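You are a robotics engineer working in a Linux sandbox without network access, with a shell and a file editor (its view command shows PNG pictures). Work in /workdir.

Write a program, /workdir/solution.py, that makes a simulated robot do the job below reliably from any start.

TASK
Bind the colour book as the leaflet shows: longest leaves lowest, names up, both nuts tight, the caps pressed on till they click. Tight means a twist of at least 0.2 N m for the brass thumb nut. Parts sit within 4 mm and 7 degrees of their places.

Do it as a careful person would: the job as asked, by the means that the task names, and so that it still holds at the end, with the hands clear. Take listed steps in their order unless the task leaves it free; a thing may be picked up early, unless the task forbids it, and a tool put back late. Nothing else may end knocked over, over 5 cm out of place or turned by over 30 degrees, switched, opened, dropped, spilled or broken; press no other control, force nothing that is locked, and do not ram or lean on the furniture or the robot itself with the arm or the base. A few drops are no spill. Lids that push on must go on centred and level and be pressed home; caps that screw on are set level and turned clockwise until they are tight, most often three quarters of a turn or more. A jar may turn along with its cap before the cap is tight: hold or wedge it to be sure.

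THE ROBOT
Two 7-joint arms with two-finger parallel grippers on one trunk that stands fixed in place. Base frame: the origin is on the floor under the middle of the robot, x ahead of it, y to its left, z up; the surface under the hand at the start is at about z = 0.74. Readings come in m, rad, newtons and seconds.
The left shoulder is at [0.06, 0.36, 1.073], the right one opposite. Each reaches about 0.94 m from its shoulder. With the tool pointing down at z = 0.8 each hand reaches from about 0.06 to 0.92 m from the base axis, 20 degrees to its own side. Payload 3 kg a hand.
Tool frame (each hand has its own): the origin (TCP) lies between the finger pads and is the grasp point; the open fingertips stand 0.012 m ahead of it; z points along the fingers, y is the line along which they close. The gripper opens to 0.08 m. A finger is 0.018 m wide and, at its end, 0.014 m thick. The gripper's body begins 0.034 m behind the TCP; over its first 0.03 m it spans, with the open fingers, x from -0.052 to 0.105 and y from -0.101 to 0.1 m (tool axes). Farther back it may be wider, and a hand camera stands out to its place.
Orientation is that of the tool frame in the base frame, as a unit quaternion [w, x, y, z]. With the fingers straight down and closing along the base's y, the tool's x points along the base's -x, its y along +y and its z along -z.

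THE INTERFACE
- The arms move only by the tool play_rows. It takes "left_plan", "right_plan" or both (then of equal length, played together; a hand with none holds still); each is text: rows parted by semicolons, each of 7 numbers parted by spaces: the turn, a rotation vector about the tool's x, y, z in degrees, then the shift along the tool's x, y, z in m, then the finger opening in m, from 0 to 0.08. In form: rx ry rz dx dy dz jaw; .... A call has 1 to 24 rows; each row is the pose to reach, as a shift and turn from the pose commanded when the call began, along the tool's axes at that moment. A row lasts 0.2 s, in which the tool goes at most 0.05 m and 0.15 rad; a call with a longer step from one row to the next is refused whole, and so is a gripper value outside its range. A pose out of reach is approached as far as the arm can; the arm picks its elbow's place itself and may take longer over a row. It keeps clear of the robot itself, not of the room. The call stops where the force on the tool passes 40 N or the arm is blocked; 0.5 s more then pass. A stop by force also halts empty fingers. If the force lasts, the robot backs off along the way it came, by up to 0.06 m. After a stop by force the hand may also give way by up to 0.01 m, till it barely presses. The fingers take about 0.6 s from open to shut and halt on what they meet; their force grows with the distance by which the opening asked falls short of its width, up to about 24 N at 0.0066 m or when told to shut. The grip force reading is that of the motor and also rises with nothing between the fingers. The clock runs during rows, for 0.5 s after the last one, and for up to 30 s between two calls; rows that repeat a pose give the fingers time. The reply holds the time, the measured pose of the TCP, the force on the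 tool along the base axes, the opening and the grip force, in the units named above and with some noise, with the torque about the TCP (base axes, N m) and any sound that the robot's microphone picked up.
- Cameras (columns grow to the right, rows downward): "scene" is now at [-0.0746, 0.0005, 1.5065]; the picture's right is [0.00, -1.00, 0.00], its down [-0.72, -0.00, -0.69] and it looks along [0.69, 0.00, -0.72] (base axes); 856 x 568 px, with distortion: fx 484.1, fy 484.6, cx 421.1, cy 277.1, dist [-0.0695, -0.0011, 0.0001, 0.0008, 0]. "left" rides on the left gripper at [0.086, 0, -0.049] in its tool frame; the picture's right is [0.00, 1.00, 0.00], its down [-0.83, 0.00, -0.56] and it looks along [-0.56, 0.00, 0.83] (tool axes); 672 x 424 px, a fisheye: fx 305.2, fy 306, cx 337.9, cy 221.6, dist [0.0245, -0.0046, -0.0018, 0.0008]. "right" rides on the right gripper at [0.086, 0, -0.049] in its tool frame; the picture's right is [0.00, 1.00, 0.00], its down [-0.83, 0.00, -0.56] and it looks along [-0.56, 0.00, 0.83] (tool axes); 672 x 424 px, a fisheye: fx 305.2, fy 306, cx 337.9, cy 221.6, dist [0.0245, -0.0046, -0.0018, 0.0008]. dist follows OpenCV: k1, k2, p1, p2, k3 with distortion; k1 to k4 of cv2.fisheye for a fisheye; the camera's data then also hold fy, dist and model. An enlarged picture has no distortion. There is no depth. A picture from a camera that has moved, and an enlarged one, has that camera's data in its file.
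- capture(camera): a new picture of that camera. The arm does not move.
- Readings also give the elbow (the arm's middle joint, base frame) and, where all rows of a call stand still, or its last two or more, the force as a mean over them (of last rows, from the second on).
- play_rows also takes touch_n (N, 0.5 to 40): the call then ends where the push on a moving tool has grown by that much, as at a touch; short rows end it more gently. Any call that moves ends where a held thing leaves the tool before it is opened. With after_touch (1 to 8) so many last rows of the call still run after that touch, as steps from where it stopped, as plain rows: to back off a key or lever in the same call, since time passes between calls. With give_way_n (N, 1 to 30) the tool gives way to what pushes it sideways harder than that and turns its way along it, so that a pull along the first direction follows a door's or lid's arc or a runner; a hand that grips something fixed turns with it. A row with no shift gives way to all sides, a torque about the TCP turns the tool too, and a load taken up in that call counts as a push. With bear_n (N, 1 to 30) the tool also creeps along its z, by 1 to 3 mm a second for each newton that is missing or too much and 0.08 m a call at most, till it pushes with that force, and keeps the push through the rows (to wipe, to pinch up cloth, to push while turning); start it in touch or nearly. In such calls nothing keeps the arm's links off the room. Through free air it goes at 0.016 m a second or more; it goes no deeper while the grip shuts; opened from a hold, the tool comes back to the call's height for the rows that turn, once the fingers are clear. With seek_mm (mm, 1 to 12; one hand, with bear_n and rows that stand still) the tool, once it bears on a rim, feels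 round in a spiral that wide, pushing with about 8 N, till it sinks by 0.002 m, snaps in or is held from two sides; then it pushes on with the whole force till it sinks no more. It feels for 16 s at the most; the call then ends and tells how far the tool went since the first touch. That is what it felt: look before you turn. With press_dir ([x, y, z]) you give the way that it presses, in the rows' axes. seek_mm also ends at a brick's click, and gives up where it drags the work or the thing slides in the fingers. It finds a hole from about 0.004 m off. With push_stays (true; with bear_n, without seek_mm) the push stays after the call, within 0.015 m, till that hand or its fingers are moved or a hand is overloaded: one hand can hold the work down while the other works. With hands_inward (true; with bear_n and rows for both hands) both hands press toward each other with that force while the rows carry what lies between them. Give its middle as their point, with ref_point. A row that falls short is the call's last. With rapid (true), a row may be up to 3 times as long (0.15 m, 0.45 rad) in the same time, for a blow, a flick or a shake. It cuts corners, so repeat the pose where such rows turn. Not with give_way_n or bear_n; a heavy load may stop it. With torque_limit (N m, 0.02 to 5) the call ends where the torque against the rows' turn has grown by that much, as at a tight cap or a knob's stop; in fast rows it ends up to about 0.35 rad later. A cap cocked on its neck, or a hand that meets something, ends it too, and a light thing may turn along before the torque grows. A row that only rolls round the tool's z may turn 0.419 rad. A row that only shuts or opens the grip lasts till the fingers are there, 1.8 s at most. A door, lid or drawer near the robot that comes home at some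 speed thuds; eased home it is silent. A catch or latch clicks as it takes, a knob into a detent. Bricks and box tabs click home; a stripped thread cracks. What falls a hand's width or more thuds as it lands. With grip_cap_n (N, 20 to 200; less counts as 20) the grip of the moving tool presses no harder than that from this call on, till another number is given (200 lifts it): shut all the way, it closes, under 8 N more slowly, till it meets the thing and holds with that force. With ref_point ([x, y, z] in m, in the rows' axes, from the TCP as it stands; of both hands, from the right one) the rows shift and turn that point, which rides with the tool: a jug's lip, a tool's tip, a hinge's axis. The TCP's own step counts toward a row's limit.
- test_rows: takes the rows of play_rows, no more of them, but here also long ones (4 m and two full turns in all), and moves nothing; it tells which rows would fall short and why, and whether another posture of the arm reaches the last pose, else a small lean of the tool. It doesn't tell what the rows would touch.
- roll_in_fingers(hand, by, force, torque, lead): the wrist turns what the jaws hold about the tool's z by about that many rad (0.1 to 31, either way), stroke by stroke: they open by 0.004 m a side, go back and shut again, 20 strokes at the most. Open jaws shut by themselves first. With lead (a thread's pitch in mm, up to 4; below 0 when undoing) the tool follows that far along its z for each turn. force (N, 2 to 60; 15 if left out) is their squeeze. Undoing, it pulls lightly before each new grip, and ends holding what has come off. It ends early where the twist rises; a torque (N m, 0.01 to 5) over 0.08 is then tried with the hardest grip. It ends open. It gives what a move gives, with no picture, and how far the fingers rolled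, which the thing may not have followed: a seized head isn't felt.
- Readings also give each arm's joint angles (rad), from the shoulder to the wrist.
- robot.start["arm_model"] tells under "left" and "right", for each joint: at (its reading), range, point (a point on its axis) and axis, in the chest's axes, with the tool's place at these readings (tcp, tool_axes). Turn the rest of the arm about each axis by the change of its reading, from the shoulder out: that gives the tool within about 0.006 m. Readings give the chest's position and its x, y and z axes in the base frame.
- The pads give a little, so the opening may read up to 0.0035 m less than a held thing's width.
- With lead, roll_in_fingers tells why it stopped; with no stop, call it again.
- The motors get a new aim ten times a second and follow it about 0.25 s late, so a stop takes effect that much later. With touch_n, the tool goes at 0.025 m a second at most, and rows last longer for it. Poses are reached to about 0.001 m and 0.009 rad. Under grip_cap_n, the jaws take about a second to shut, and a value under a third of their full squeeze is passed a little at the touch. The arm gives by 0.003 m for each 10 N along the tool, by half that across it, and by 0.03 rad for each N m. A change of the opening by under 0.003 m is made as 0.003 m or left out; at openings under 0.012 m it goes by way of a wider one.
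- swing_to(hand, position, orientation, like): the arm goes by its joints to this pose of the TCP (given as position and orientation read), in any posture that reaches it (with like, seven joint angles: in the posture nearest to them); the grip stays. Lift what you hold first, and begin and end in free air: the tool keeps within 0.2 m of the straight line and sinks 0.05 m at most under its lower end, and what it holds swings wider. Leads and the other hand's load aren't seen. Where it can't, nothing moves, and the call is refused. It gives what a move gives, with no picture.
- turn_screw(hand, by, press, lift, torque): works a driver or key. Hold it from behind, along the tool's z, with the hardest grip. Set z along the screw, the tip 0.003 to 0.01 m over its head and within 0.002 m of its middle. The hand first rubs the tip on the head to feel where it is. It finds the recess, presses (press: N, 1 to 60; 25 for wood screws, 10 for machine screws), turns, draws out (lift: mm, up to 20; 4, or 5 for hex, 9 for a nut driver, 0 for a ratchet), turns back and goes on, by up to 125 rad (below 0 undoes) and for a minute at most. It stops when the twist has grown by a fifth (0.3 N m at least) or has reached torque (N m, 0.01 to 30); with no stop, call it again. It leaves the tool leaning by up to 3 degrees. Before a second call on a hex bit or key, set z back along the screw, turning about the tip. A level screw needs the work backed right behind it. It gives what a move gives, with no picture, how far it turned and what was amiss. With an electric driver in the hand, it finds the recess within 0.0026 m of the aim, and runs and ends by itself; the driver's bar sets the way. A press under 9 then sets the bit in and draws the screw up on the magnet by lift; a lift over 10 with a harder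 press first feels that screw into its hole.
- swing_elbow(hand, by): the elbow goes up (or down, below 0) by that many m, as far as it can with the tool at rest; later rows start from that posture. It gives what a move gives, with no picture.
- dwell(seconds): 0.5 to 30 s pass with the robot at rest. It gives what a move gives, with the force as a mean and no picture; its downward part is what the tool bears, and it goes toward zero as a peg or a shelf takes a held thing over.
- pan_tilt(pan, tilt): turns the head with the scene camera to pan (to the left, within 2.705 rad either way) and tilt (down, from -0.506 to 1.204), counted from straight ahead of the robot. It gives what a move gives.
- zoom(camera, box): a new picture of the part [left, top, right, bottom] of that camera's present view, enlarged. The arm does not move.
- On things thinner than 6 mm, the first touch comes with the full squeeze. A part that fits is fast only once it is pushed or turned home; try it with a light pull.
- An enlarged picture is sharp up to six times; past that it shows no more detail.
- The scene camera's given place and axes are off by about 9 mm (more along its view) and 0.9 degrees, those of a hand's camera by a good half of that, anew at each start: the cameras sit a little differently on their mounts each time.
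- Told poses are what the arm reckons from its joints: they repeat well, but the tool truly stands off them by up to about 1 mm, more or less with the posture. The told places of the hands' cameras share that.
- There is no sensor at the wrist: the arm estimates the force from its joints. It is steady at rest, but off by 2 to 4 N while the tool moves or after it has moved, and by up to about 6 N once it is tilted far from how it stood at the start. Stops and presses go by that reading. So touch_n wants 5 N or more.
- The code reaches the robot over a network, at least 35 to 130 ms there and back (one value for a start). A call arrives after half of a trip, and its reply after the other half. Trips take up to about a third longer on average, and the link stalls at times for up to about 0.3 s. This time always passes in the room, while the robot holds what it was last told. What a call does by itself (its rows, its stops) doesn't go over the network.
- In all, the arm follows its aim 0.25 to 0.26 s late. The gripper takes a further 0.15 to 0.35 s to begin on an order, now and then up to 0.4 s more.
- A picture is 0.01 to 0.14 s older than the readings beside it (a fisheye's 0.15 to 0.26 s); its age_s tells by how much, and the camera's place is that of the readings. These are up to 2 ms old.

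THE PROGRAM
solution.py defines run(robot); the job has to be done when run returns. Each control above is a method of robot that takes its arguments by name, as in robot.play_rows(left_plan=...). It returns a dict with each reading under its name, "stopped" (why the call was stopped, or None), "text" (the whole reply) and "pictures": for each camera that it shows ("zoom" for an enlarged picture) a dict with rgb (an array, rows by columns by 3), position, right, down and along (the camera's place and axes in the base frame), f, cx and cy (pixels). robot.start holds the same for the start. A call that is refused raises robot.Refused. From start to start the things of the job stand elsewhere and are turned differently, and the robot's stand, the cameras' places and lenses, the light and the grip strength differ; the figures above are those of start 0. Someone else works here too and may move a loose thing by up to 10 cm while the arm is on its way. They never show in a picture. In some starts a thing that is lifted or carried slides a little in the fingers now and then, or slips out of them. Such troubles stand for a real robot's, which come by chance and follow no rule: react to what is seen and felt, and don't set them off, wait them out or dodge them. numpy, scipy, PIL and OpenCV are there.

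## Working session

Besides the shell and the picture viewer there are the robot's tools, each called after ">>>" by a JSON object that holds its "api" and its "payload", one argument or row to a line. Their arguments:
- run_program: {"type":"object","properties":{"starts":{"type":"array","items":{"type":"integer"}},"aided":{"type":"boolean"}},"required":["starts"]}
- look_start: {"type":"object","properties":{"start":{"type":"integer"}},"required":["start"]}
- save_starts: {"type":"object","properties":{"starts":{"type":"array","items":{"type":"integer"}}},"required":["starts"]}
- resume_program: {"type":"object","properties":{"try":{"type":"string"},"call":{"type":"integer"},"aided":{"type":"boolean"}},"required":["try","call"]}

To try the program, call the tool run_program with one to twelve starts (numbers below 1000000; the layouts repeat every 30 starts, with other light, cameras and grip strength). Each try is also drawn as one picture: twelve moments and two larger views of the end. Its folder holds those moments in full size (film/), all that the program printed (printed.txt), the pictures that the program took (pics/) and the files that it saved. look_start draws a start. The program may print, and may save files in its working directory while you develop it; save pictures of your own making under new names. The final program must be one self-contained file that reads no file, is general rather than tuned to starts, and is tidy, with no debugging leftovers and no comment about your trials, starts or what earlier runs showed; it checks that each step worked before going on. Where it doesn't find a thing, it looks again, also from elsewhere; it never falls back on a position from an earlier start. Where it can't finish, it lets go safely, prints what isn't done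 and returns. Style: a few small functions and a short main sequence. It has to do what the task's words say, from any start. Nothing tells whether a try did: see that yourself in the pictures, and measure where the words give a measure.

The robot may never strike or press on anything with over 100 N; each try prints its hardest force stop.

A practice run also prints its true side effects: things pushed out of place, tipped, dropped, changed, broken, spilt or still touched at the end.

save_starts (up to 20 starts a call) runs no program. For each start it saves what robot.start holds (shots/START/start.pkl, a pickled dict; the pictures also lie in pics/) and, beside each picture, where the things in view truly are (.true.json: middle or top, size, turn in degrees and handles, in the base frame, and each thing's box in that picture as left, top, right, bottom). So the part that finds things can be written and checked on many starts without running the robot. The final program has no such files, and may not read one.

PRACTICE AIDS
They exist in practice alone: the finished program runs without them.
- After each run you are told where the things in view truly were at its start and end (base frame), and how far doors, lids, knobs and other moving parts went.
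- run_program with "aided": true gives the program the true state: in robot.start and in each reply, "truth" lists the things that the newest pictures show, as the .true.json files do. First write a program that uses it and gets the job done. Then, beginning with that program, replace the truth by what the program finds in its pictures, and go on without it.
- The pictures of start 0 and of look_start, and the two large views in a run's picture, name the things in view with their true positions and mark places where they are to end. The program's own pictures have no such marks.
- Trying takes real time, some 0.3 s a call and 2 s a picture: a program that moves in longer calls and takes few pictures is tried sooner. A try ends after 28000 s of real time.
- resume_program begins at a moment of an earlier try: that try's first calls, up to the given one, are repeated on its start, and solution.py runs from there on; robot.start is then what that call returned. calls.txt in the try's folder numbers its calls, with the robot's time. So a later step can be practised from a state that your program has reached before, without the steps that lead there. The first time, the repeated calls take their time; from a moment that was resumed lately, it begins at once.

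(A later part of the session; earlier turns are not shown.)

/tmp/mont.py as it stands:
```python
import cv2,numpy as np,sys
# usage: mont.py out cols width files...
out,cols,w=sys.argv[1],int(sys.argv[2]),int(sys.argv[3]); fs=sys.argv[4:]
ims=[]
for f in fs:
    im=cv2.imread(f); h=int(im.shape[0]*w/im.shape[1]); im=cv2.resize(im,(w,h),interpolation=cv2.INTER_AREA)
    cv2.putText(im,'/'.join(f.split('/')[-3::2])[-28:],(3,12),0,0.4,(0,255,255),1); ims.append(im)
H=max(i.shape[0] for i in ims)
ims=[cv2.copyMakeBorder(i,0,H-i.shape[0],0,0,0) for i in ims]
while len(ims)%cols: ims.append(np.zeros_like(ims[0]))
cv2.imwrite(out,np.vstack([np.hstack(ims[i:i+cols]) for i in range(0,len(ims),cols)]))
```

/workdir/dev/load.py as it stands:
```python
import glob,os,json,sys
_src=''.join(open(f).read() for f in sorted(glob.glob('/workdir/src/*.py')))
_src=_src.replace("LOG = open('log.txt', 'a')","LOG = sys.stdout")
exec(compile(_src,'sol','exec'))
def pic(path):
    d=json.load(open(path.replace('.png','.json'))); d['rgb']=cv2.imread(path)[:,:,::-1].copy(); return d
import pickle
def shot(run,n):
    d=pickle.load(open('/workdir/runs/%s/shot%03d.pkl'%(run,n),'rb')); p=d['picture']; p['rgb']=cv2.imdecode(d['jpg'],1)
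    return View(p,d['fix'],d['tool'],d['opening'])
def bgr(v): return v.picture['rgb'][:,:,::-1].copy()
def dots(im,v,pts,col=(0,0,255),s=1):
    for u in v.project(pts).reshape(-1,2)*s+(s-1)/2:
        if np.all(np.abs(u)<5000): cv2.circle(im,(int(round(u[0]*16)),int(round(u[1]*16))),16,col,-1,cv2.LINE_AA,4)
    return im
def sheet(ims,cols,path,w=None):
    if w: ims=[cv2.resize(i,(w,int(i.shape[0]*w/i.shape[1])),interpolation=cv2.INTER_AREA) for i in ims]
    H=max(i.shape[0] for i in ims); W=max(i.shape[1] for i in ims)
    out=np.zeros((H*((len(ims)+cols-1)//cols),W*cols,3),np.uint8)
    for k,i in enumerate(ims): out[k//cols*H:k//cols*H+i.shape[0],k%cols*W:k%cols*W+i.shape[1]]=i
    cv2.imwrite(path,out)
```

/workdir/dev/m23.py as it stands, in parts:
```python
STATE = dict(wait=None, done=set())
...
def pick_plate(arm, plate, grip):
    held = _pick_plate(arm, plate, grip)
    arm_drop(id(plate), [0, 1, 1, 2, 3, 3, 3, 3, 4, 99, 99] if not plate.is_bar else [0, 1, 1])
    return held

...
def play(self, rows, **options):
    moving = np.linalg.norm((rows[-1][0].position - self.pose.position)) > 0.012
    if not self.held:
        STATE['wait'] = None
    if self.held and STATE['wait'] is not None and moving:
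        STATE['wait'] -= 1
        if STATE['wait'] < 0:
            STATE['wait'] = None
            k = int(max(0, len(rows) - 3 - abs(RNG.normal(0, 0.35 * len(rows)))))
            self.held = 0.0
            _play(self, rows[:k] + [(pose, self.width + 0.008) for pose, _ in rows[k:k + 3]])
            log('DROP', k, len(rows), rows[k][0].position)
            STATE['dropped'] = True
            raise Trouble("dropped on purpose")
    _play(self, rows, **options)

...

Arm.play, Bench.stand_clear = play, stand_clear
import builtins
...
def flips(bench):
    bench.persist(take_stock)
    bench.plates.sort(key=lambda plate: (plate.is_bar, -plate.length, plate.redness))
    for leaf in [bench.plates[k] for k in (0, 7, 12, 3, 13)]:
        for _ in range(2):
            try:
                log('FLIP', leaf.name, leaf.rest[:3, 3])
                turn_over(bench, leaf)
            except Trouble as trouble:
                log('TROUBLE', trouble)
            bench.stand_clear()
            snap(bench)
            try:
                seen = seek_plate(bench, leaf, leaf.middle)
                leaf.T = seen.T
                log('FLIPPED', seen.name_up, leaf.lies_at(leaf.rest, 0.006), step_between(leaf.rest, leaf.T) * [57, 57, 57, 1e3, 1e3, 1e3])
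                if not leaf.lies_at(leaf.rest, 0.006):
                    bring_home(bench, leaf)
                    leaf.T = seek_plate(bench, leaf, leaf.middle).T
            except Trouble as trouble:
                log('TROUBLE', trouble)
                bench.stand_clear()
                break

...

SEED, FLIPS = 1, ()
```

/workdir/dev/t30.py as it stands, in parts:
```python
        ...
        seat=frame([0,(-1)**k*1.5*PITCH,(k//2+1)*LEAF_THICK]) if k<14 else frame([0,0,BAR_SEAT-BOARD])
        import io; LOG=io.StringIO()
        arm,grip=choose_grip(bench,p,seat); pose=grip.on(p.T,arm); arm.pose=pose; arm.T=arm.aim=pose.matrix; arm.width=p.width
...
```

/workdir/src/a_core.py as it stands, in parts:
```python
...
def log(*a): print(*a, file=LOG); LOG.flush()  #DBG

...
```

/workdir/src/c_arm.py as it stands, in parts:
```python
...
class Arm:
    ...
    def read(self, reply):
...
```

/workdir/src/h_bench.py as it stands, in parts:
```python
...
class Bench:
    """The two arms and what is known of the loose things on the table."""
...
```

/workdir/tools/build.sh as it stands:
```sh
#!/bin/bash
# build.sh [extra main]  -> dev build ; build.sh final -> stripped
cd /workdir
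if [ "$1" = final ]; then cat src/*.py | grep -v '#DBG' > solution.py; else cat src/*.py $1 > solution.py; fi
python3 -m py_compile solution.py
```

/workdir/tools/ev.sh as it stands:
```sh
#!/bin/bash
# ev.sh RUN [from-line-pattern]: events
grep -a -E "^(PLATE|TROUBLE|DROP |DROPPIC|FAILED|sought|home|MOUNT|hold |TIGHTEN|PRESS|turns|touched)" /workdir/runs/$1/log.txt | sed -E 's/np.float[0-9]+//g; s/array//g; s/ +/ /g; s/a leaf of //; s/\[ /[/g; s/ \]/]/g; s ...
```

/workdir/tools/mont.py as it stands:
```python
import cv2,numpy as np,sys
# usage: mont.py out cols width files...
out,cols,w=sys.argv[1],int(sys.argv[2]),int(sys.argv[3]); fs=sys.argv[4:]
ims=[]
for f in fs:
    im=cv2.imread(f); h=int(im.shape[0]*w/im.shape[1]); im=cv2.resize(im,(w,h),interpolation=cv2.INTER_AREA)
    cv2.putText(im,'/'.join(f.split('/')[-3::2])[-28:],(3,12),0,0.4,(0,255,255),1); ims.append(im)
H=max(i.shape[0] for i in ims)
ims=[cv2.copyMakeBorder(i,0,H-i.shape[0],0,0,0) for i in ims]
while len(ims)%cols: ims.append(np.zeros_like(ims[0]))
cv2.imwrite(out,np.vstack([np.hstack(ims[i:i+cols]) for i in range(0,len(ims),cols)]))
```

```bash
cd /workdir && sed -i 's/import io; LOG=io.StringIO()/import io, load; LOG=load.LOG=io.StringIO()/' dev/t30.py && python3 dev/t30.py | sed 's/np.float64//g'
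```

```text
0.783 -0.08
  0.156 l 25 skim 0.0645 0.6129 [((0.62), (0.2), (0.8))] 4
  0.156 r 25 skim 0.0559 0.5844 [((0.62), (-0.28), (0.8))] 4
  0.141 r 25 skim 0.0645 0.567 [((0.62), (-0.21), (0.8))] 4
  0.141 l 25 skim 0.0645 0.6561 [((0.62), (0.12), (0.8))] 4
  0.126 r 25 skim 0.0645 0.5803 [((0.61), (-0.36), (0.8))] 4
  0.126 l 25 skim 0.0645 0.6561 [((0.61), (0.27), (0.8))] 4
  0.111 l 25 skim 0.0611 0.6157 [((0.61), (0.27), (0.8))] 4
  0.111 l 25 skim 0.0611 0.6588 [((0.61), (0.05), (0.8))] 4
  0.096 l 25 skim 0.0238 0.6186 [((0.57), (0.05), (0.8))] 4
  0.096 r 25 skim 0.0539 0.5462 [((0.61), (-0.36), (0.8))] 4
  0.081 l 25 skim 0.0469 0.628 [((0.61), (0.2), (0.8))] 4
  0.081 l 25 skim 0.0469 0.6704 [((0.61), (0.12), (0.8))] 4
  0.066 r 40 skim 0.0172 0.567 [((0.58), (-0.21), (0.8))] 4
  0.066 r 25 skim 0.04 0.5599 [((0.61), (-0.28), (0.8))] 4
  0.132 r 25 skim 0.0175 0.637 [((0.61), (-0.08), (0.8))] 4
0.783 0.12
  0.156 l 25 skim 0.0645 0.5813 [((0.62), (0.4), (0.8))] 4
  0.156 r 25 skim 0.0559 0.6363 [((0.62), (-0.08), (0.8))] 4
  0.141 r 25 skim 0.0645 0.682 [((0.62), (-0.01), (0.8))] 4
  0.141 l 25 skim 0.0645 0.549 [((0.62), (0.32), (0.8))] 4
  0.126 r 25 skim 0.0645 0.682 [((0.61), (-0.16), (0.8))] 4
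  0.126 l 25 skim 0.0645 0.5893 [((0.61), (0.47), (0.8))] 4
  0.111 l 25 skim 0.0611 0.5252 [((0.61), (0.47), (0.8))] 4
  0.111 l 25 skim 0.0611 0.5521 [((0.61), (0.25), (0.8))] 4
  0.096 l 25 skim 0.0238 0.5583 [((0.57), (0.25), (0.8))] 4
  0.096 r 25 skim 0.0539 0.645 [((0.61), (-0.16), (0.8))] 4
  0.081 l 25 skim 0.0469 0.5392 [((0.61), (0.4), (0.8))] 4
  0.081 l 25 skim 0.0469 0.5997 [((0.61), (0.32), (0.8))] 4
  0.066 r 40 skim 0.0172 0.6584 [((0.58), (-0.01), (0.8))] 4
  0.066 r 25 skim 0.04 0.657 [((0.61), (-0.08), (0.8))] 4
  0.132 l 25 skim 0.0175 0.6269 [((0.61), (0.12), (0.8))] 4
0.833 0.07
  0.156 l 25 skim 0.0645 0.6293 [((0.67), (0.35), (0.8))] 4
  0.156 r 25 skim 0.0559 0.663 [((0.67), (-0.13), (0.8))] 4
  0.141 r 25 skim 0.0761 0.6796 [((0.66), (-0.06), (0.8))] 4
  0.141 l 25 skim 0.0645 0.6154 [((0.67), (0.27), (0.8))] 4
  0.126 r 25 skim 0.0761 0.6796 [((0.65), (-0.21), (0.8))] 4
  0.126 l 25 skim 0.0645 0.6318 [((0.66), (0.42), (0.8))] 4
  0.111 l 25 skim 0.0611 0.5889 [((0.66), (0.42), (0.8))] 4
  0.111 l 25 skim 0.0611 0.6185 [((0.66), (0.2), (0.8))] 4
  0.096 l 25 skim 0.0238 0.6158 [((0.62), (0.2), (0.8))] 4
  0.096 r 25 skim 0.0539 0.6581 [((0.66), (-0.21), (0.8))] 4
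  0.081 l 25 skim 0.0469 0.6027 [((0.66), (0.35), (0.8))] 4
  0.081 l 25 skim 0.0469 0.6526 [((0.66), (0.27), (0.8))] 4
  0.066 r 40 skim 0.0172 0.6642 [((0.63), (-0.06), (0.8))] 4
  0.066 r 25 skim 0.04 0.6708 [((0.66), (-0.13), (0.8))] 4
  0.132 l 25 skim 0.0183 0.6816 [((0.66), (0.07), (0.8))] 4
```

```bash
cd /workdir && python3 - <<'P'
def sub(f,a,b):
    s=open(f).read(); assert s.count(a)==1,(f,a,s.count(a)); open(f,'w').write(s.replace(a,b))
sub('dev/m23.py','SEED, FLIPS = 1, ()','SEED, FLIPS = 2, ()')
sub('dev/m23.py',"[0, 1, 1, 2, 3, 3, 3, 3, 4, 99, 99] if not plate.is_bar else [0, 1, 1]","[1, 2, 2, 2, 2, 3, 3, 3, 4] if not plate.is_bar else [2]")
sub('dev/m23.py',"k = int(max(0, len(rows) - 3 - abs(RNG.normal(0, 0.35 * len(rows)))))","k = int(RNG.integers(0, max(1, len(rows) - 2)))")
sub('dev/m23.py',"""    except Trouble as trouble:
        log('FAILED', trouble)""","""    except (Trouble, KeyError) as trouble:
        log('FAILED', trouble)""")
sub('dev/m23.py',"""Arm.play, Bench.stand_clear = play, stand_clear""","""_sight = sight_plate
def sight_plate(bench, plate, *a):
    STATE[plate] = STATE.get(plate, 0) + 1
    if STATE[plate] > 24:
        raise KeyError('too many looks')
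    return _sight(bench, plate, *a)

Arm.play, Bench.stand_clear = play, stand_clear""")
P
tools/build.sh dev/m23.py
```

```text
(no output)
```

>>> {"api": "run_program", "payload": {
  "starts": [1,4]
}}

```text
start 1: the program ran to its end; ended at 1474 s after 553 calls; force stops 0; side effects: none; picture: runs/058_start1/film.png
truly, at the start (base frame, m): clay shade leaf middle [0.796, 0.322, 0.759], turned -90.0 degrees; sage shade leaf middle [0.653, 0.322, 0.759], turned -90.0 degrees; pine shade leaf middle [0.781, 0.248, 0.759], turned -90.0 degrees; mist shade leaf middle [0.638, 0.248, 0.759], turned -90.0 degrees; peach shade leaf middle [0.819, 0.174, 0.759], turned -90.0 degrees; brick shade leaf middle [0.676, 0.174, 0.759], turned -90.0 degrees; moss shade leaf middle [0.804, 0.1, 0.759], turned -90.0 degrees; amber shade leaf middle [0.661, 0.1, 0.759], turned -90.0 degrees; willow shade leaf middle [0.818, -0.16, 0.759], turned -90.0 degrees; ivy shade leaf middle [0.675, -0.16, 0.759], turned -90.0 degrees; rust shade leaf middle [0.781, -0.234, 0.759], turned -90.0 degrees; shell shade leaf middle [0.638, -0.234, 0.759], turned -90.0 degrees; fern shade leaf middle [0.796, -0.308, 0.759], turned -90.0 degrees; apricot shade leaf middle [0.653, -0.308, 0.759], turned -90.0 degrees; clamp bar middle [0.588, -0.03, 0.76], turned -90.0 degrees; brass thumb nut middle [0.754, -0.488, 0.747], turned -30.0 degrees
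truly, at the end (base frame, m): clay shade leaf middle [0.796, 0.319, 0.759], turned -90.0 degrees; sage shade leaf middle [0.653, 0.318, 0.759], turned -90.0 degrees; pine shade leaf middle [0.719, 0.002, 0.763], turned -89.0 degrees; mist shade leaf middle [0.638, 0.237, 0.759], turned -94.0 degrees; peach shade leaf middle [0.819, 0.171, 0.759], turned -90.0 degrees; brick shade leaf middle [0.727, -0.07, 0.768], turned -90.0 degrees; moss shade leaf middle [0.804, 0.097, 0.759], turned -90.0 degrees; amber shade leaf middle [0.661, 0.096, 0.759], turned -89.0 degrees; willow shade leaf middle [0.82, -0.163, 0.759], turned -90.0 degrees; ivy shade leaf middle [0.727, 0.003, 0.768], turned -90.0 degrees; rust shade leaf middle [0.719, -0.068, 0.763], turned -92.0 degrees; shell shade leaf middle [0.64, -0.238, 0.759], turned -90.0 degrees; fern shade leaf middle [0.729, 0.001, 0.798], turned -91.0 degrees; apricot shade leaf middle [0.655, -0.312, 0.759], turned -90.0 degrees; clamp bar middle [0.589, -0.034, 0.76], turned -90.0 degrees; brass thumb nut middle [0.754, -0.488, 0.747], turned -30.0 degrees

start 4: the program ran to its end; ended at 1666 s after 792 calls; force stops 0; side effects: none; picture: runs/058_start4/film.png
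truly, at the start (base frame, m): clay shade leaf middle [0.796, 0.272, 0.759], turned -90.0 degrees; sage shade leaf middle [0.653, 0.272, 0.759], turned -90.0 degrees; pine shade leaf middle [0.781, 0.198, 0.759], turned -90.0 degrees; mist shade leaf middle [0.638, 0.198, 0.759], turned -90.0 degrees; peach shade leaf middle [0.819, 0.124, 0.759], turned -90.0 degrees; brick shade leaf middle [0.675, 0.124, 0.759], turned -90.0 degrees; moss shade leaf middle [0.804, 0.05, 0.759], turned -90.0 degrees; amber shade leaf middle [0.661, 0.05, 0.759], turned -90.0 degrees; willow shade leaf middle [0.819, -0.21, 0.759], turned -90.0 degrees; ivy shade leaf middle [0.675, -0.21, 0.759], turned -90.0 degrees; rust shade leaf middle [0.781, -0.284, 0.759], turned -90.0 degrees; shell shade leaf middle [0.638, -0.284, 0.759], turned -90.0 degrees; fern shade leaf middle [0.796, -0.358, 0.759], turned -90.0 degrees; apricot shade leaf middle [0.653, -0.358, 0.759], turned -90.0 degrees; clamp bar middle [0.588, -0.08, 0.76], turned -90.0 degrees; brass thumb nut middle [0.78, -0.435, 0.756], turned 30.0 degrees
truly, at the end (base frame, m): clay shade leaf middle [0.733, -0.115, 0.773], turned -90.0 degrees; sage shade leaf middle [0.748, -0.043, 0.783], turned -90.0 degrees; pine shade leaf middle [0.718, -0.044, 0.763], turned -90.0 degrees; mist shade leaf middle [0.638, 0.198, 0.759], turned -90.0 degrees; peach shade leaf middle [0.818, 0.124, 0.759], turned -90.0 degrees; brick shade leaf middle [0.726, -0.116, 0.768], turned -90.0 degrees; moss shade leaf middle [0.74, -0.044, 0.778], turned -90.0 degrees; amber shade leaf middle [0.74, -0.115, 0.778], turned -90.0 degrees; willow shade leaf middle [0.818, -0.207, 0.759], turned -89.0 degrees; ivy shade leaf middle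 [0.725, -0.045, 0.768], turned -90.0 degrees; rust shade leaf middle [0.718, -0.116, 0.763], turned -91.0 degrees; shell shade leaf middle [0.638, -0.283, 0.759], turned -88.0 degrees; fern shade leaf middle [0.733, -0.043, 0.773], turned -91.0 degrees; apricot shade leaf middle [0.729, -0.116, 0.783], turned -89.0 degrees; clamp bar middle [0.588, -0.08, 0.76], turned -90.0 degrees; brass thumb nut middle [0.78, -0.435, 0.756], turned 30.0 degrees
```

```bash
cd /workdir; tools/ev.sh 058_start1 | head -70; echo; tools/ev.sh 058_start4 | head -90; python3 tools/mont.py /tmp/d.png 3 620 runs/058_start1/drop*.jpg runs/058_start4/drop*.jpg
```

```text
PLATE 156 mm [0. 0.036 0.005] None
DROP 0 9 [0.621 0.225 0.796]
DROPPIC 1
PLATE 156 mm [0. 0.036 0.005] [0.621 0.144 0.760]
sought 156 mm [0.661 0.211 0.760] [-3.6 0.1 18.4] True 0.330
home left 0.004 [-0.075 0. -0.003] 0.0 0
sought 156 mm [0.844 0.247 0.762] [0.5 -0.1 -0.3] True 0.336
PLATE 156 mm [0. -0.036 0.005] None
DROP 2 6 [0.692 -0.068 0.831]
DROPPIC 2
PLATE 156 mm [0. -0.036 0.005] [0.706 -0.069 0.760]
sought 156 mm [0.735 -0.066 0.766] [0.7 1.7 0.1] True 0.240
home right 0.000 [-0.106 0. -0.006] 0.0 0
sought 156 mm [0.847 -0.233 0.763] [-0.4 0. 0.6] True 0.232
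PLATE 141 mm [0. 0.036 0.01] None
DROP 1 7 [0.617 -0.096 0.796]
DROPPIC 3
PLATE 141 mm [0. 0.036 0.01] [0.618 -0.013 0.760]
sought 141 mm [0.665 -0.117 0.760] [-0.7 1.4 18.7] True 0.188
home left 0.003 [-0.123 0. -0.003] 0.0 0
TROUBLE 141 mm is not to be gripped
PLATE 141 mm [0. 0.036 0.01] [0.545 -0.116 0.760]
sought 141 mm [0.668 -0.118 0.760] [2.5 0.8 12.4] True 0.190
home left 0.003 [-0.109 0. -0.003] 0.0 12
TROUBLE 141 mm is not to be gripped
PLATE 141 mm [0. 0.036 0.01] [0.565 -0.124 0.760]
sought 141 mm [0.667 -0.113 0.766] [11.9 -3.3 6.7] True 0.192
home left 0.000 [-0.039 0. -0.006] 0.0 25
sought 141 mm [0.732 -0.157 0.762] [0.4 0.1 0.4] True 0.198
PLATE 141 mm [0. -0.036 0.01] None
TROUBLE 141 mm is no longer where it was
PLATE 141 mm [0. -0.036 0.01] [0.684 0.172 0.760]
sought 141 mm [0.732 0.156 0.762] [-0.7 -0.3 0.] True 0.274
home left 0.000 [0.002 0. -0.006] 0.0 0
sought 141 mm [0.731 0.172 0.762] [1.1 -0.2 -0.1] True 0.258
DROP 0 9 [0.618 0.152 0.796]
DROPPIC 4
PLATE 141 mm [0. -0.036 0.01] [0.618 0.070 0.760]
sought 141 mm [0.667 0.140 0.757] [0.4 1. 12.9] True 0.263
home left 0.004 [-0.123 0. -0.003] 0.0 0
sought 141 mm [0.732 0.174 0.762] [1.6 0.3 -0.4] True 0.286
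PLATE 126 mm [0. 0.036 0.015] None
DROP 1 4 [0.733 0.002 0.834]
DROPPIC 5
PLATE 126 mm [0. 0.036 0.015] [0.736 0.002 0.760]
TROUBLE the board's posts are not to be made out
PLATE 126 mm [0. 0.036 0.015] [0.683 0.196 0.760]
TROUBLE the board's posts are not to be made out
PLATE 126 mm [0. 0.036 0.015] [0.682 0.196 0.760]
TROUBLE the board's posts are not to be made out
PLATE 126 mm [0. 0.036 0.015] [0.683 0.194 0.760]
TROUBLE the board's posts are not to be made out
PLATE 126 mm [0. 0.036 0.015] [0.682 0.194 0.760]
TROUBLE the board's posts are not to be made out
FAILED six attempts have failed

sought the bar [0.587 -0.079 0.763] [0. -2.7 0.2] True 0
PLATE 156 mm [0. 0.036 0.005] None
DROP 5 9 [0.622 -0.025 0.795]
DROPPIC 1
PLATE 156 mm [0. 0.036 0.005] [0.622 -0.046 0.760]
sought 156 mm [0.669 -0.035 0.765] [-0.5 2.3 0.3] True 0.360
home left 0.000 [-0.106 0. -0.006] 0.0 0
sought 156 mm [0.844 0.197 0.761] [-0.6 0.1 0.1] True 0.288
PLATE 156 mm [0. -0.036 0.005] None
DROP 0 7 [0.623 -0.263 0.795]
DROPPIC 2
PLATE 156 mm [0. -0.036 0.005] [0.623 -0.180 0.760]
sought 156 mm [0.657 -0.259 0.780] [6.4 -13.7 -0.7] True 0.282
home right 0.000 [-0.075 0. -0.006] 0.0 0
sought 156 mm [0.843 -0.281 0.762] [-0.3 -0.2 -0.1] True 0.292
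PLATE 141 mm [0. 0.036 0.01] None
DROP 3 7 [0.615 -0.064 0.796]
DROPPIC 3
PLATE 141 mm [0. 0.036 0.01] [0.615 -0.043 0.760]
sought 141 mm [0.654 -0.052 0.771] [17.7 -1.5 1.3] True 0.229
home right 0.000 [-0.109 0. -0.006] 0.0 0
sought 141 mm [0.731 -0.209 0.761] [-0.6 -0.1 -0.4] True 0.221
PLATE 141 mm [0. -0.036 0.01] None
DROP 1 6 [0.661 -0.115 0.816]
DROPPIC 4
PLATE 141 mm [0. -0.036 0.01] [0.703 -0.114 0.760]
sought 141 mm [0.718 -0.114 0.771] [-0.7 0. -0.1] True 0.260
home left 0.000 [-0.095 0. -0.006] 0.0 0
sought 141 mm [0.731 0.123 0.761] [-0.7 0.4 -0.6] True 0.236
PLATE 126 mm [0. 0.036 0.015] None
DROP 2 6 [0.689 -0.044 0.831]
DROPPIC 5
PLATE 126 mm [0. 0.036 0.015] [0.706 -0.044 0.760]
sought 126 mm [0.745 -0.044 0.777] [0. -0.8 -0.3] True 0.215
home right 0.000 [-0.108 0. -0.006] 0.0 0
sought 126 mm [0.843 -0.356 0.762] [-0.6 -0.4 0.1] True 0.198
PLATE 126 mm [0. -0.036 0.015] None
DROP 1 12 [0.607 0.206 0.795]
DROPPIC 6
PLATE 126 mm [0. -0.036 0.015] [0.607 0.120 0.760]
sought 126 mm [0.648 0.216 0.779] [1.1 -14.4 -0.8] True 0.213
home left 0.000 [-0.059 0. -0.006] 0.0 0
sought 126 mm [0.843 0.271 0.761] [0.1 -0.4 0.4] True 0.179
PLATE 111 mm [0. 0.036 0.02] None
DROP 0 6 [0.585 -0.044 0.802]
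DROPPIC 7
PLATE 111 mm [0. 0.036 0.02] [0.655 -0.044 0.760]
sought 111 mm [0.661 -0.043 0.781] [-0.1 -8.6 -0.6] True 0.147
home left 0.000 [-0.029 0. -0.006] 0.0 12
sought 111 mm [0.843 0.050 0.763] [0.6 -1.3 0.1] True 0.134
PLATE 111 mm [0. -0.036 0.02] None
DROP 4 7 [0.604 -0.113 0.795]
DROPPIC 8
PLATE 111 mm [0. -0.036 0.02] [0.604 -0.118 0.760]
sought 111 mm [0.648 -0.110 0.777] [1.4 -6.3 0.6] True 0.157
home left 0.0 [-0.040 0. -0.006] 0.0 0
sought 111 mm [0.701 0.051 0.762] [0.7 -0.3 -0.] True 0.154
PLATE 96 mm [0. 0.036 0.025] None
DROP 0 5 [0.638 0.271 0.795]
DROPPIC 9
PLATE 96 mm [0. 0.036 0.025] [0.605 0.271 0.760]
sought 96 mm [0.68 0.271 0.762] [0.2 -1.4 -0.] True 0.148
home left 0.0 [-0.033 0. -0.006] 0.0 0
sought 96 mm [0.686 0.272 0.762] [0.5 -1.1 0.3] True 0.138
PLATE 96 mm [0. -0.036 0.025] None
DROP 0 4 [0.730 -0.116 0.836]
DROPPIC 10
PLATE 96 mm [0. -0.036 0.025] [0.744 -0.115 0.760]
PLATE 81 mm [0. 0.036 0.03] None
DROP 2 6 [0.67 -0.043 0.831]
DROPPIC 11
PLATE 81 mm [0. 0.036 0.03] [0.690 -0.043 0.760]
sought 81 mm [0.742 -0.042 0.793] [-0.5 -2.2 -0.8] True 0.133
home right 0.000 [0.002 0. -0.005] 0.0 12
sought 81 mm [0.842 -0.207 0.764] [1.2 -1.6 -0.] True 0.127
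TROUBLE the right hand does not get to [0.57 -0.208 0.796]
PLATE 81 mm [0. 0.036 0.03] [0.595 -0.207 0.760]
sought 81 mm [0.843 -0.206 0.763] [0.9 -2.1 0.3] True 0.129
TROUBLE the right hand does not get to [0.57 -0.208 0.797]
PLATE 81 mm [0. 0.036 0.03] [0.586 -0.208 0.760]
sought 81 mm [0.843 -0.207 0.763] [0.9 -1.7 0.] True 0.128
TROUBLE the right hand does not get to [0.57 -0.208 0.796]
PLATE 81 mm [0. 0.036 0.03] [0.589 -0.207 0.760]
FAILED 'too many looks'
```

View /tmp/d.png

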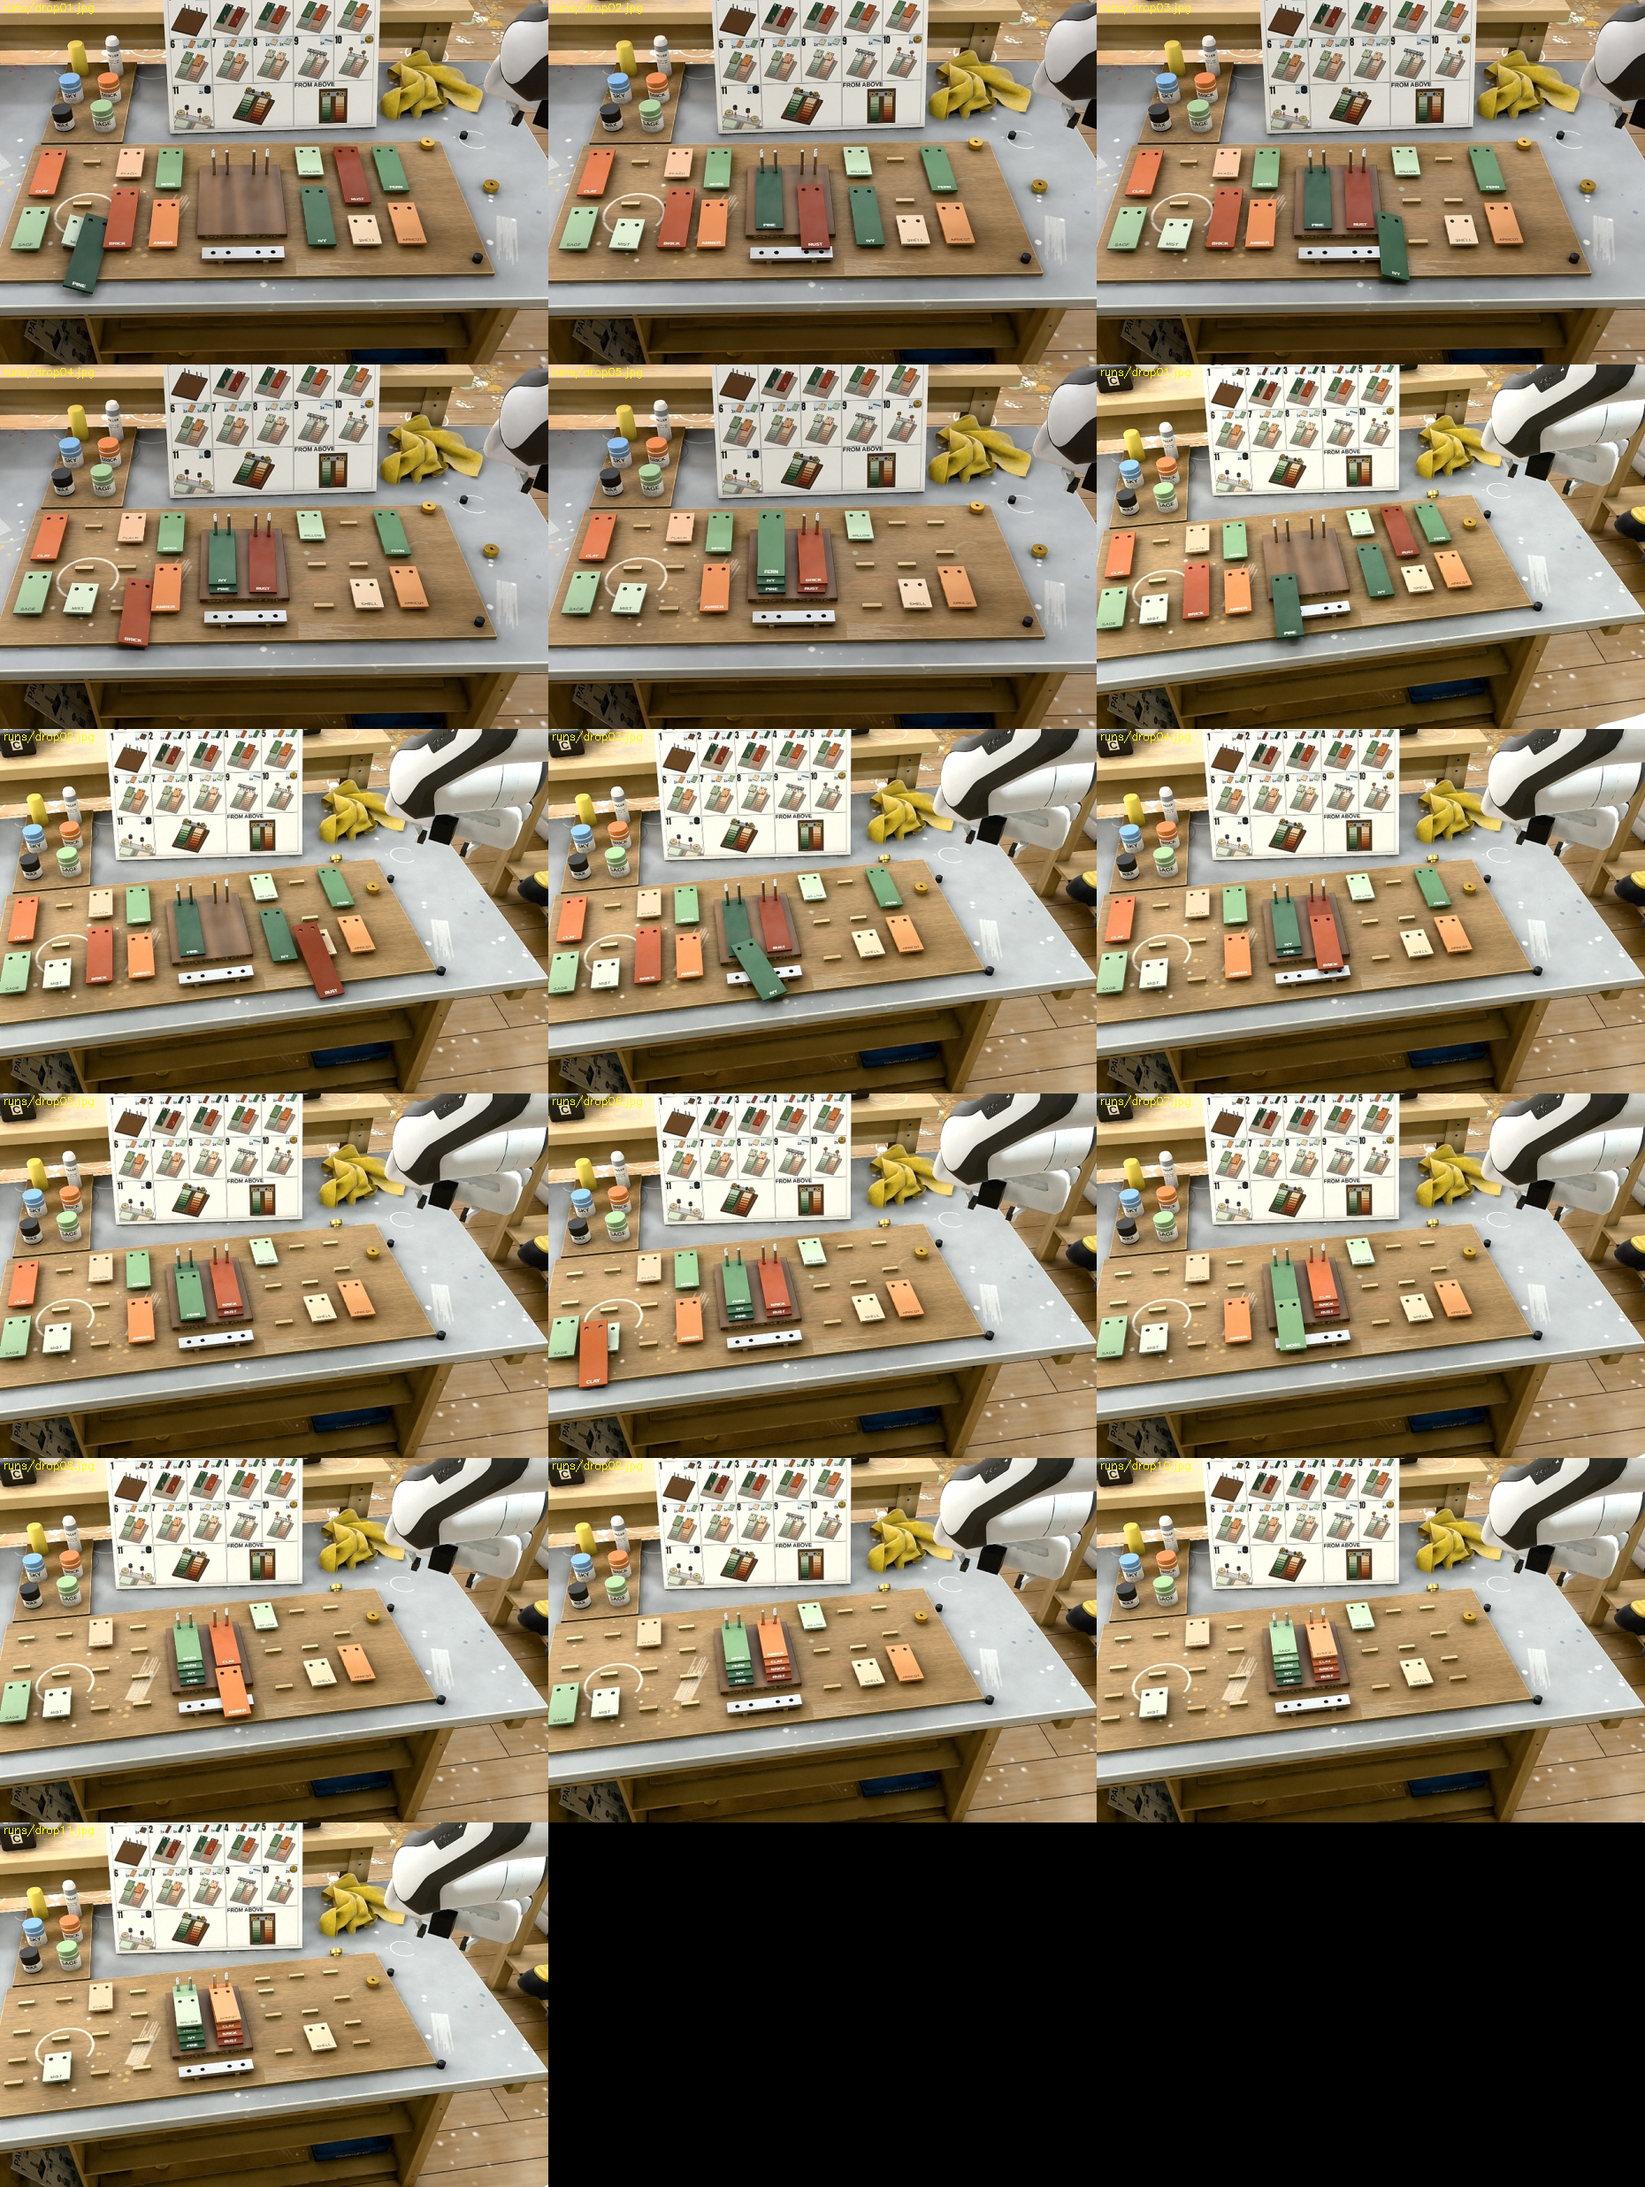

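```bash
cd /workdir && sed -E 's/ +/ /g' runs/058_start4/log.txt | grep -a -B9 -m1 "TROUBLE the right hand does not" | cut -c1-250; echo; sed -E 's/ +/ /g' runs/058_start1/log.txt | grep -a -B6 -A3 "is not to be gripped" | cut -c1-210; grep -a -c SHORT runs/058_start*/log.txt
```

```text
 shot 143
pick 0.081 [ 0.8425 -0.2074 0.7633] 1.2176694473654914
 r 4 err [ 0.1 -0. 0.3] 0.0 -0.0 at [ 0.7795 -0.2088 0.7837] 1 41 0.0 f [-0.7 -0.4 1.6] w 0.0591 0.1 j [ 0.6 1. -0.5 1.8 -0.6 -0.3 -2.1] 1380.4 
 r 4 err [0. 0.1 0.4] -0.0 -0.0 at [ 0.7794 -0.2087 0.7698] 1 41 0.2 f [0.4 0.1 3.7] w 0.0591 0.1 j [ 0.6 1. -0.5 1.7 -0.6 -0.3 -2.1] 1381.9 {'touch_n': 10} 
 r 2 err [-0.3 0.5 0.7] 0.1 0.1 at [ 0.7791 -0.2083 0.7701] 1 42 0.1 f [ 0.6 -1. 5.1] w 0.0451 27.3 j [ 0.6 1. -0.5 1.7 -0.6 -0.3 -2.1] 1383.8 
skim 0.0236 0.5583
 r 4 err [-0.3 -0.1 0.1] 0.1 0.1 at [ 0.7791 -0.2089 0.7966] 1 42 -0.0 f [-1.2 -0.2 -0.3] w 0.0451 27.0 j [ 0.6 0.9 -0.5 1.8 -0.6 -0.3 -2.1] 1385.2 
 SHORT ['right hand out of reach, approached as far as the arm can: row 5 (row 5: joint 6 at its end (1 is at the shoulder); short by 0.004 m and 0.0 rad)']
 r 8 err [25.1 0.7 0.1] -0.1 0.3 at [ 0.5951 -0.2071 0.7966] 0 40 -0.0 f [-1.2 -0.4 1.3] w 0.0451 27.3 j [ 0.9 0.7 -0.6 2.5 0. -0.6 -2.6] 1387.0 out of reach 
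TROUBLE the right hand does not get to [ 0.57 -0.208 0.796]

 r 11 err [ 0. -0.3 0. ] 0.1 0.0 at [ 0.62 -0.4603 0.98 ] -40 10 0.3 f [ 0. -0.9 0.4] w 0.08 0.1 j [-0.1 0.1 -0. 2.2 -0.1 0.7 -2.5] 416.7 
 l 17 err [-0. -0.7 1.7] 0.1 -0.1 at [ 0.5426 -0.1167 0.8427] -1 -1 8.1 f [-0.4 -0.6 -0.5] w 0.0592 0.2 j [ 0.6 0.8 0.3 1.6 -0.3 1. -2.2] 420.7 
 l 5 err [-0.4 -0.6 0.5] 0.1 -0.1 at [ 0.5422 -0.1166 0.7937] -1 -1 8.1 f [ 0.4 -1.2 0.4] w 0.0592 0.1 j [ 0.6 0.8 0.3 1.5 -0.4 0.9 -2.1] 422.3 
 l 4 err [-0.1 -0.3 1.2] 0.1 -0.1 at [ 0.5425 -0.1163 0.7834] -1 -1 8.0 f [ 0.1 -1.4 0.7] w 0.0592 0.1 j [ 0.6 0.9 0.3 1.5 -0.4 0.9 -2.1] 423.7 
 l 4 err [0.3 0.1 0.5] 0.1 -0.1 at [ 0.5429 -0.1159 0.7687] -1 -1 8.0 f [0.6 0.1 1. ] w 0.0592 0.0 j [ 0.6 0.9 0.3 1.5 -0.4 0.9 -2.1] 425.1 {'touch_n': 10} 
 l 2 err [ 2.7 -0.9 10.2] 0.7 0.3 at [ 0.5453 -0.1169 0.7784] 0 -1 6.8 f [-1.6 5.2 18.8] w 0.0208 29.2 j [ 0.6 0.9 0.3 1.5 -0.4 0.9 -2.1] 430.9 
TROUBLE a leaf of 141 mm is not to be gripped
 l 2 err [ 0. -0.3 -0.3] 0.0 0.1 at [ 0.5453 -0.1172 0.7781] 0 -1 6.7 f [0.5 0.3 0.5] w 0.0279 0.0 j [ 0.6 0.9 0.3 1.5 -0.4 0.9 -2.1] 432.9 
 l 7 err [-1.7 -2. -9.4] -1.0 -0.4 at [ 0.5436 -0.1192 0.9206] -1 -1 7.9 f [ 0.4 -0.7 -2.3] w 0.0279 0.1 j [ 0.5 0.7 0.3 1.5 -0.3 1.1 -2.2] 434.9 
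 l 17 err [ 4.7 -2.8 -0.3] -0.6 0.1 at [0.6247 0.4572 0.9797] 39 10 0.7 f [-1.1 -3.2 1.5] w 0.0279 0.0 j [-0.1 0.1 -0. 2.2 -0.2 0.7 -2.5] 438.9 
--
 r 11 err [-0.1 -0.4 0.3] 0.2 0.2 at [ 0.6199 -0.4604 0.9803] -40 10 0.1 f [ 0.1 0.4 -0.4] w 0.08 0.1 j [-0.3 0.1 0.1 2.2 -0.2 0.7 -2.5] 469.1 
 l 17 err [-1.3 -0.7 1. ] 0.0 -0.1 at [ 0.5648 -0.1251 0.842 ] 2 11 8.1 f [ 0.4 -0.2 0.4] w 0.0589 0.1 j [ 0.6 0.8 0.2 1.6 -0.5 0.9 -2. ] 473.1 
 l 5 err [-1.3 0.1 1.2] 0.0 -0.1 at [ 0.5648 -0.1243 0.7969] 2 11 8.1 f [ 0.2 -0.7 1. ] w 0.0589 0.0 j [ 0.6 0.8 0.2 1.6 -0.5 0.8 -2. ] 474.7 
 l 4 err [-0.4 -0.1 0.7] 0.2 -0.1 at [ 0.5657 -0.1245 0.7854] 3 11 8.1 f [ 0.9 -0.8 2.4] w 0.0589 0.0 j [ 0.7 0.9 0.2 1.5 -0.5 0.8 -1.9] 476.0 
 l 4 err [-0.3 -0.1 1.1] 0.2 -0.1 at [ 0.5658 -0.1245 0.7718] 3 11 8.1 f [-0.2 -1.7 0.9] w 0.0589 0.0 j [ 0.7 0.9 0.2 1.5 -0.6 0.8 -1.9] 477.5 {'touch_n': 10} 
 l 2 err [-0.5 -0.1 0.7] -0.0 0.0 at [ 0.5656 -0.1245 0.7714] 2 11 7.6 f [ 0.4 -0.3 1.2] w 0.0 21.8 j [ 0.7 0.9 0.2 1.5 -0.6 0.8 -1.9] 479.1 
TROUBLE a leaf of 141 mm is not to be gripped
 l 7 err [-0.2 -0.8 0.1] 0.0 0.0 at [ 0.5654 -0.1253 0.9301] 2 11 7.6 f [ 0.6 -2.5 -0.3] w 0.0 22.3 j [ 0.6 0.6 0.3 1.6 -0.5 1. -2. ] 481.1 
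 l 17 err [ 2.2 -0.7 2.1] -0.2 -0.0 at [0.6222 0.4593 0.9821] 40 10 0.3 f [-0.3 -1.3 0.6] w 0.0 21.7 j [-0.1 0.1 -0.1 2.2 -0.1 0.7 -2.5] 485.0 
PLATE a leaf of 141 mm [0. 0.036 0.01 ] [ 0.5656 -0.1245 0.7605]
runs/058_start1/log.txt:0
runs/058_start4/log.txt:3
```

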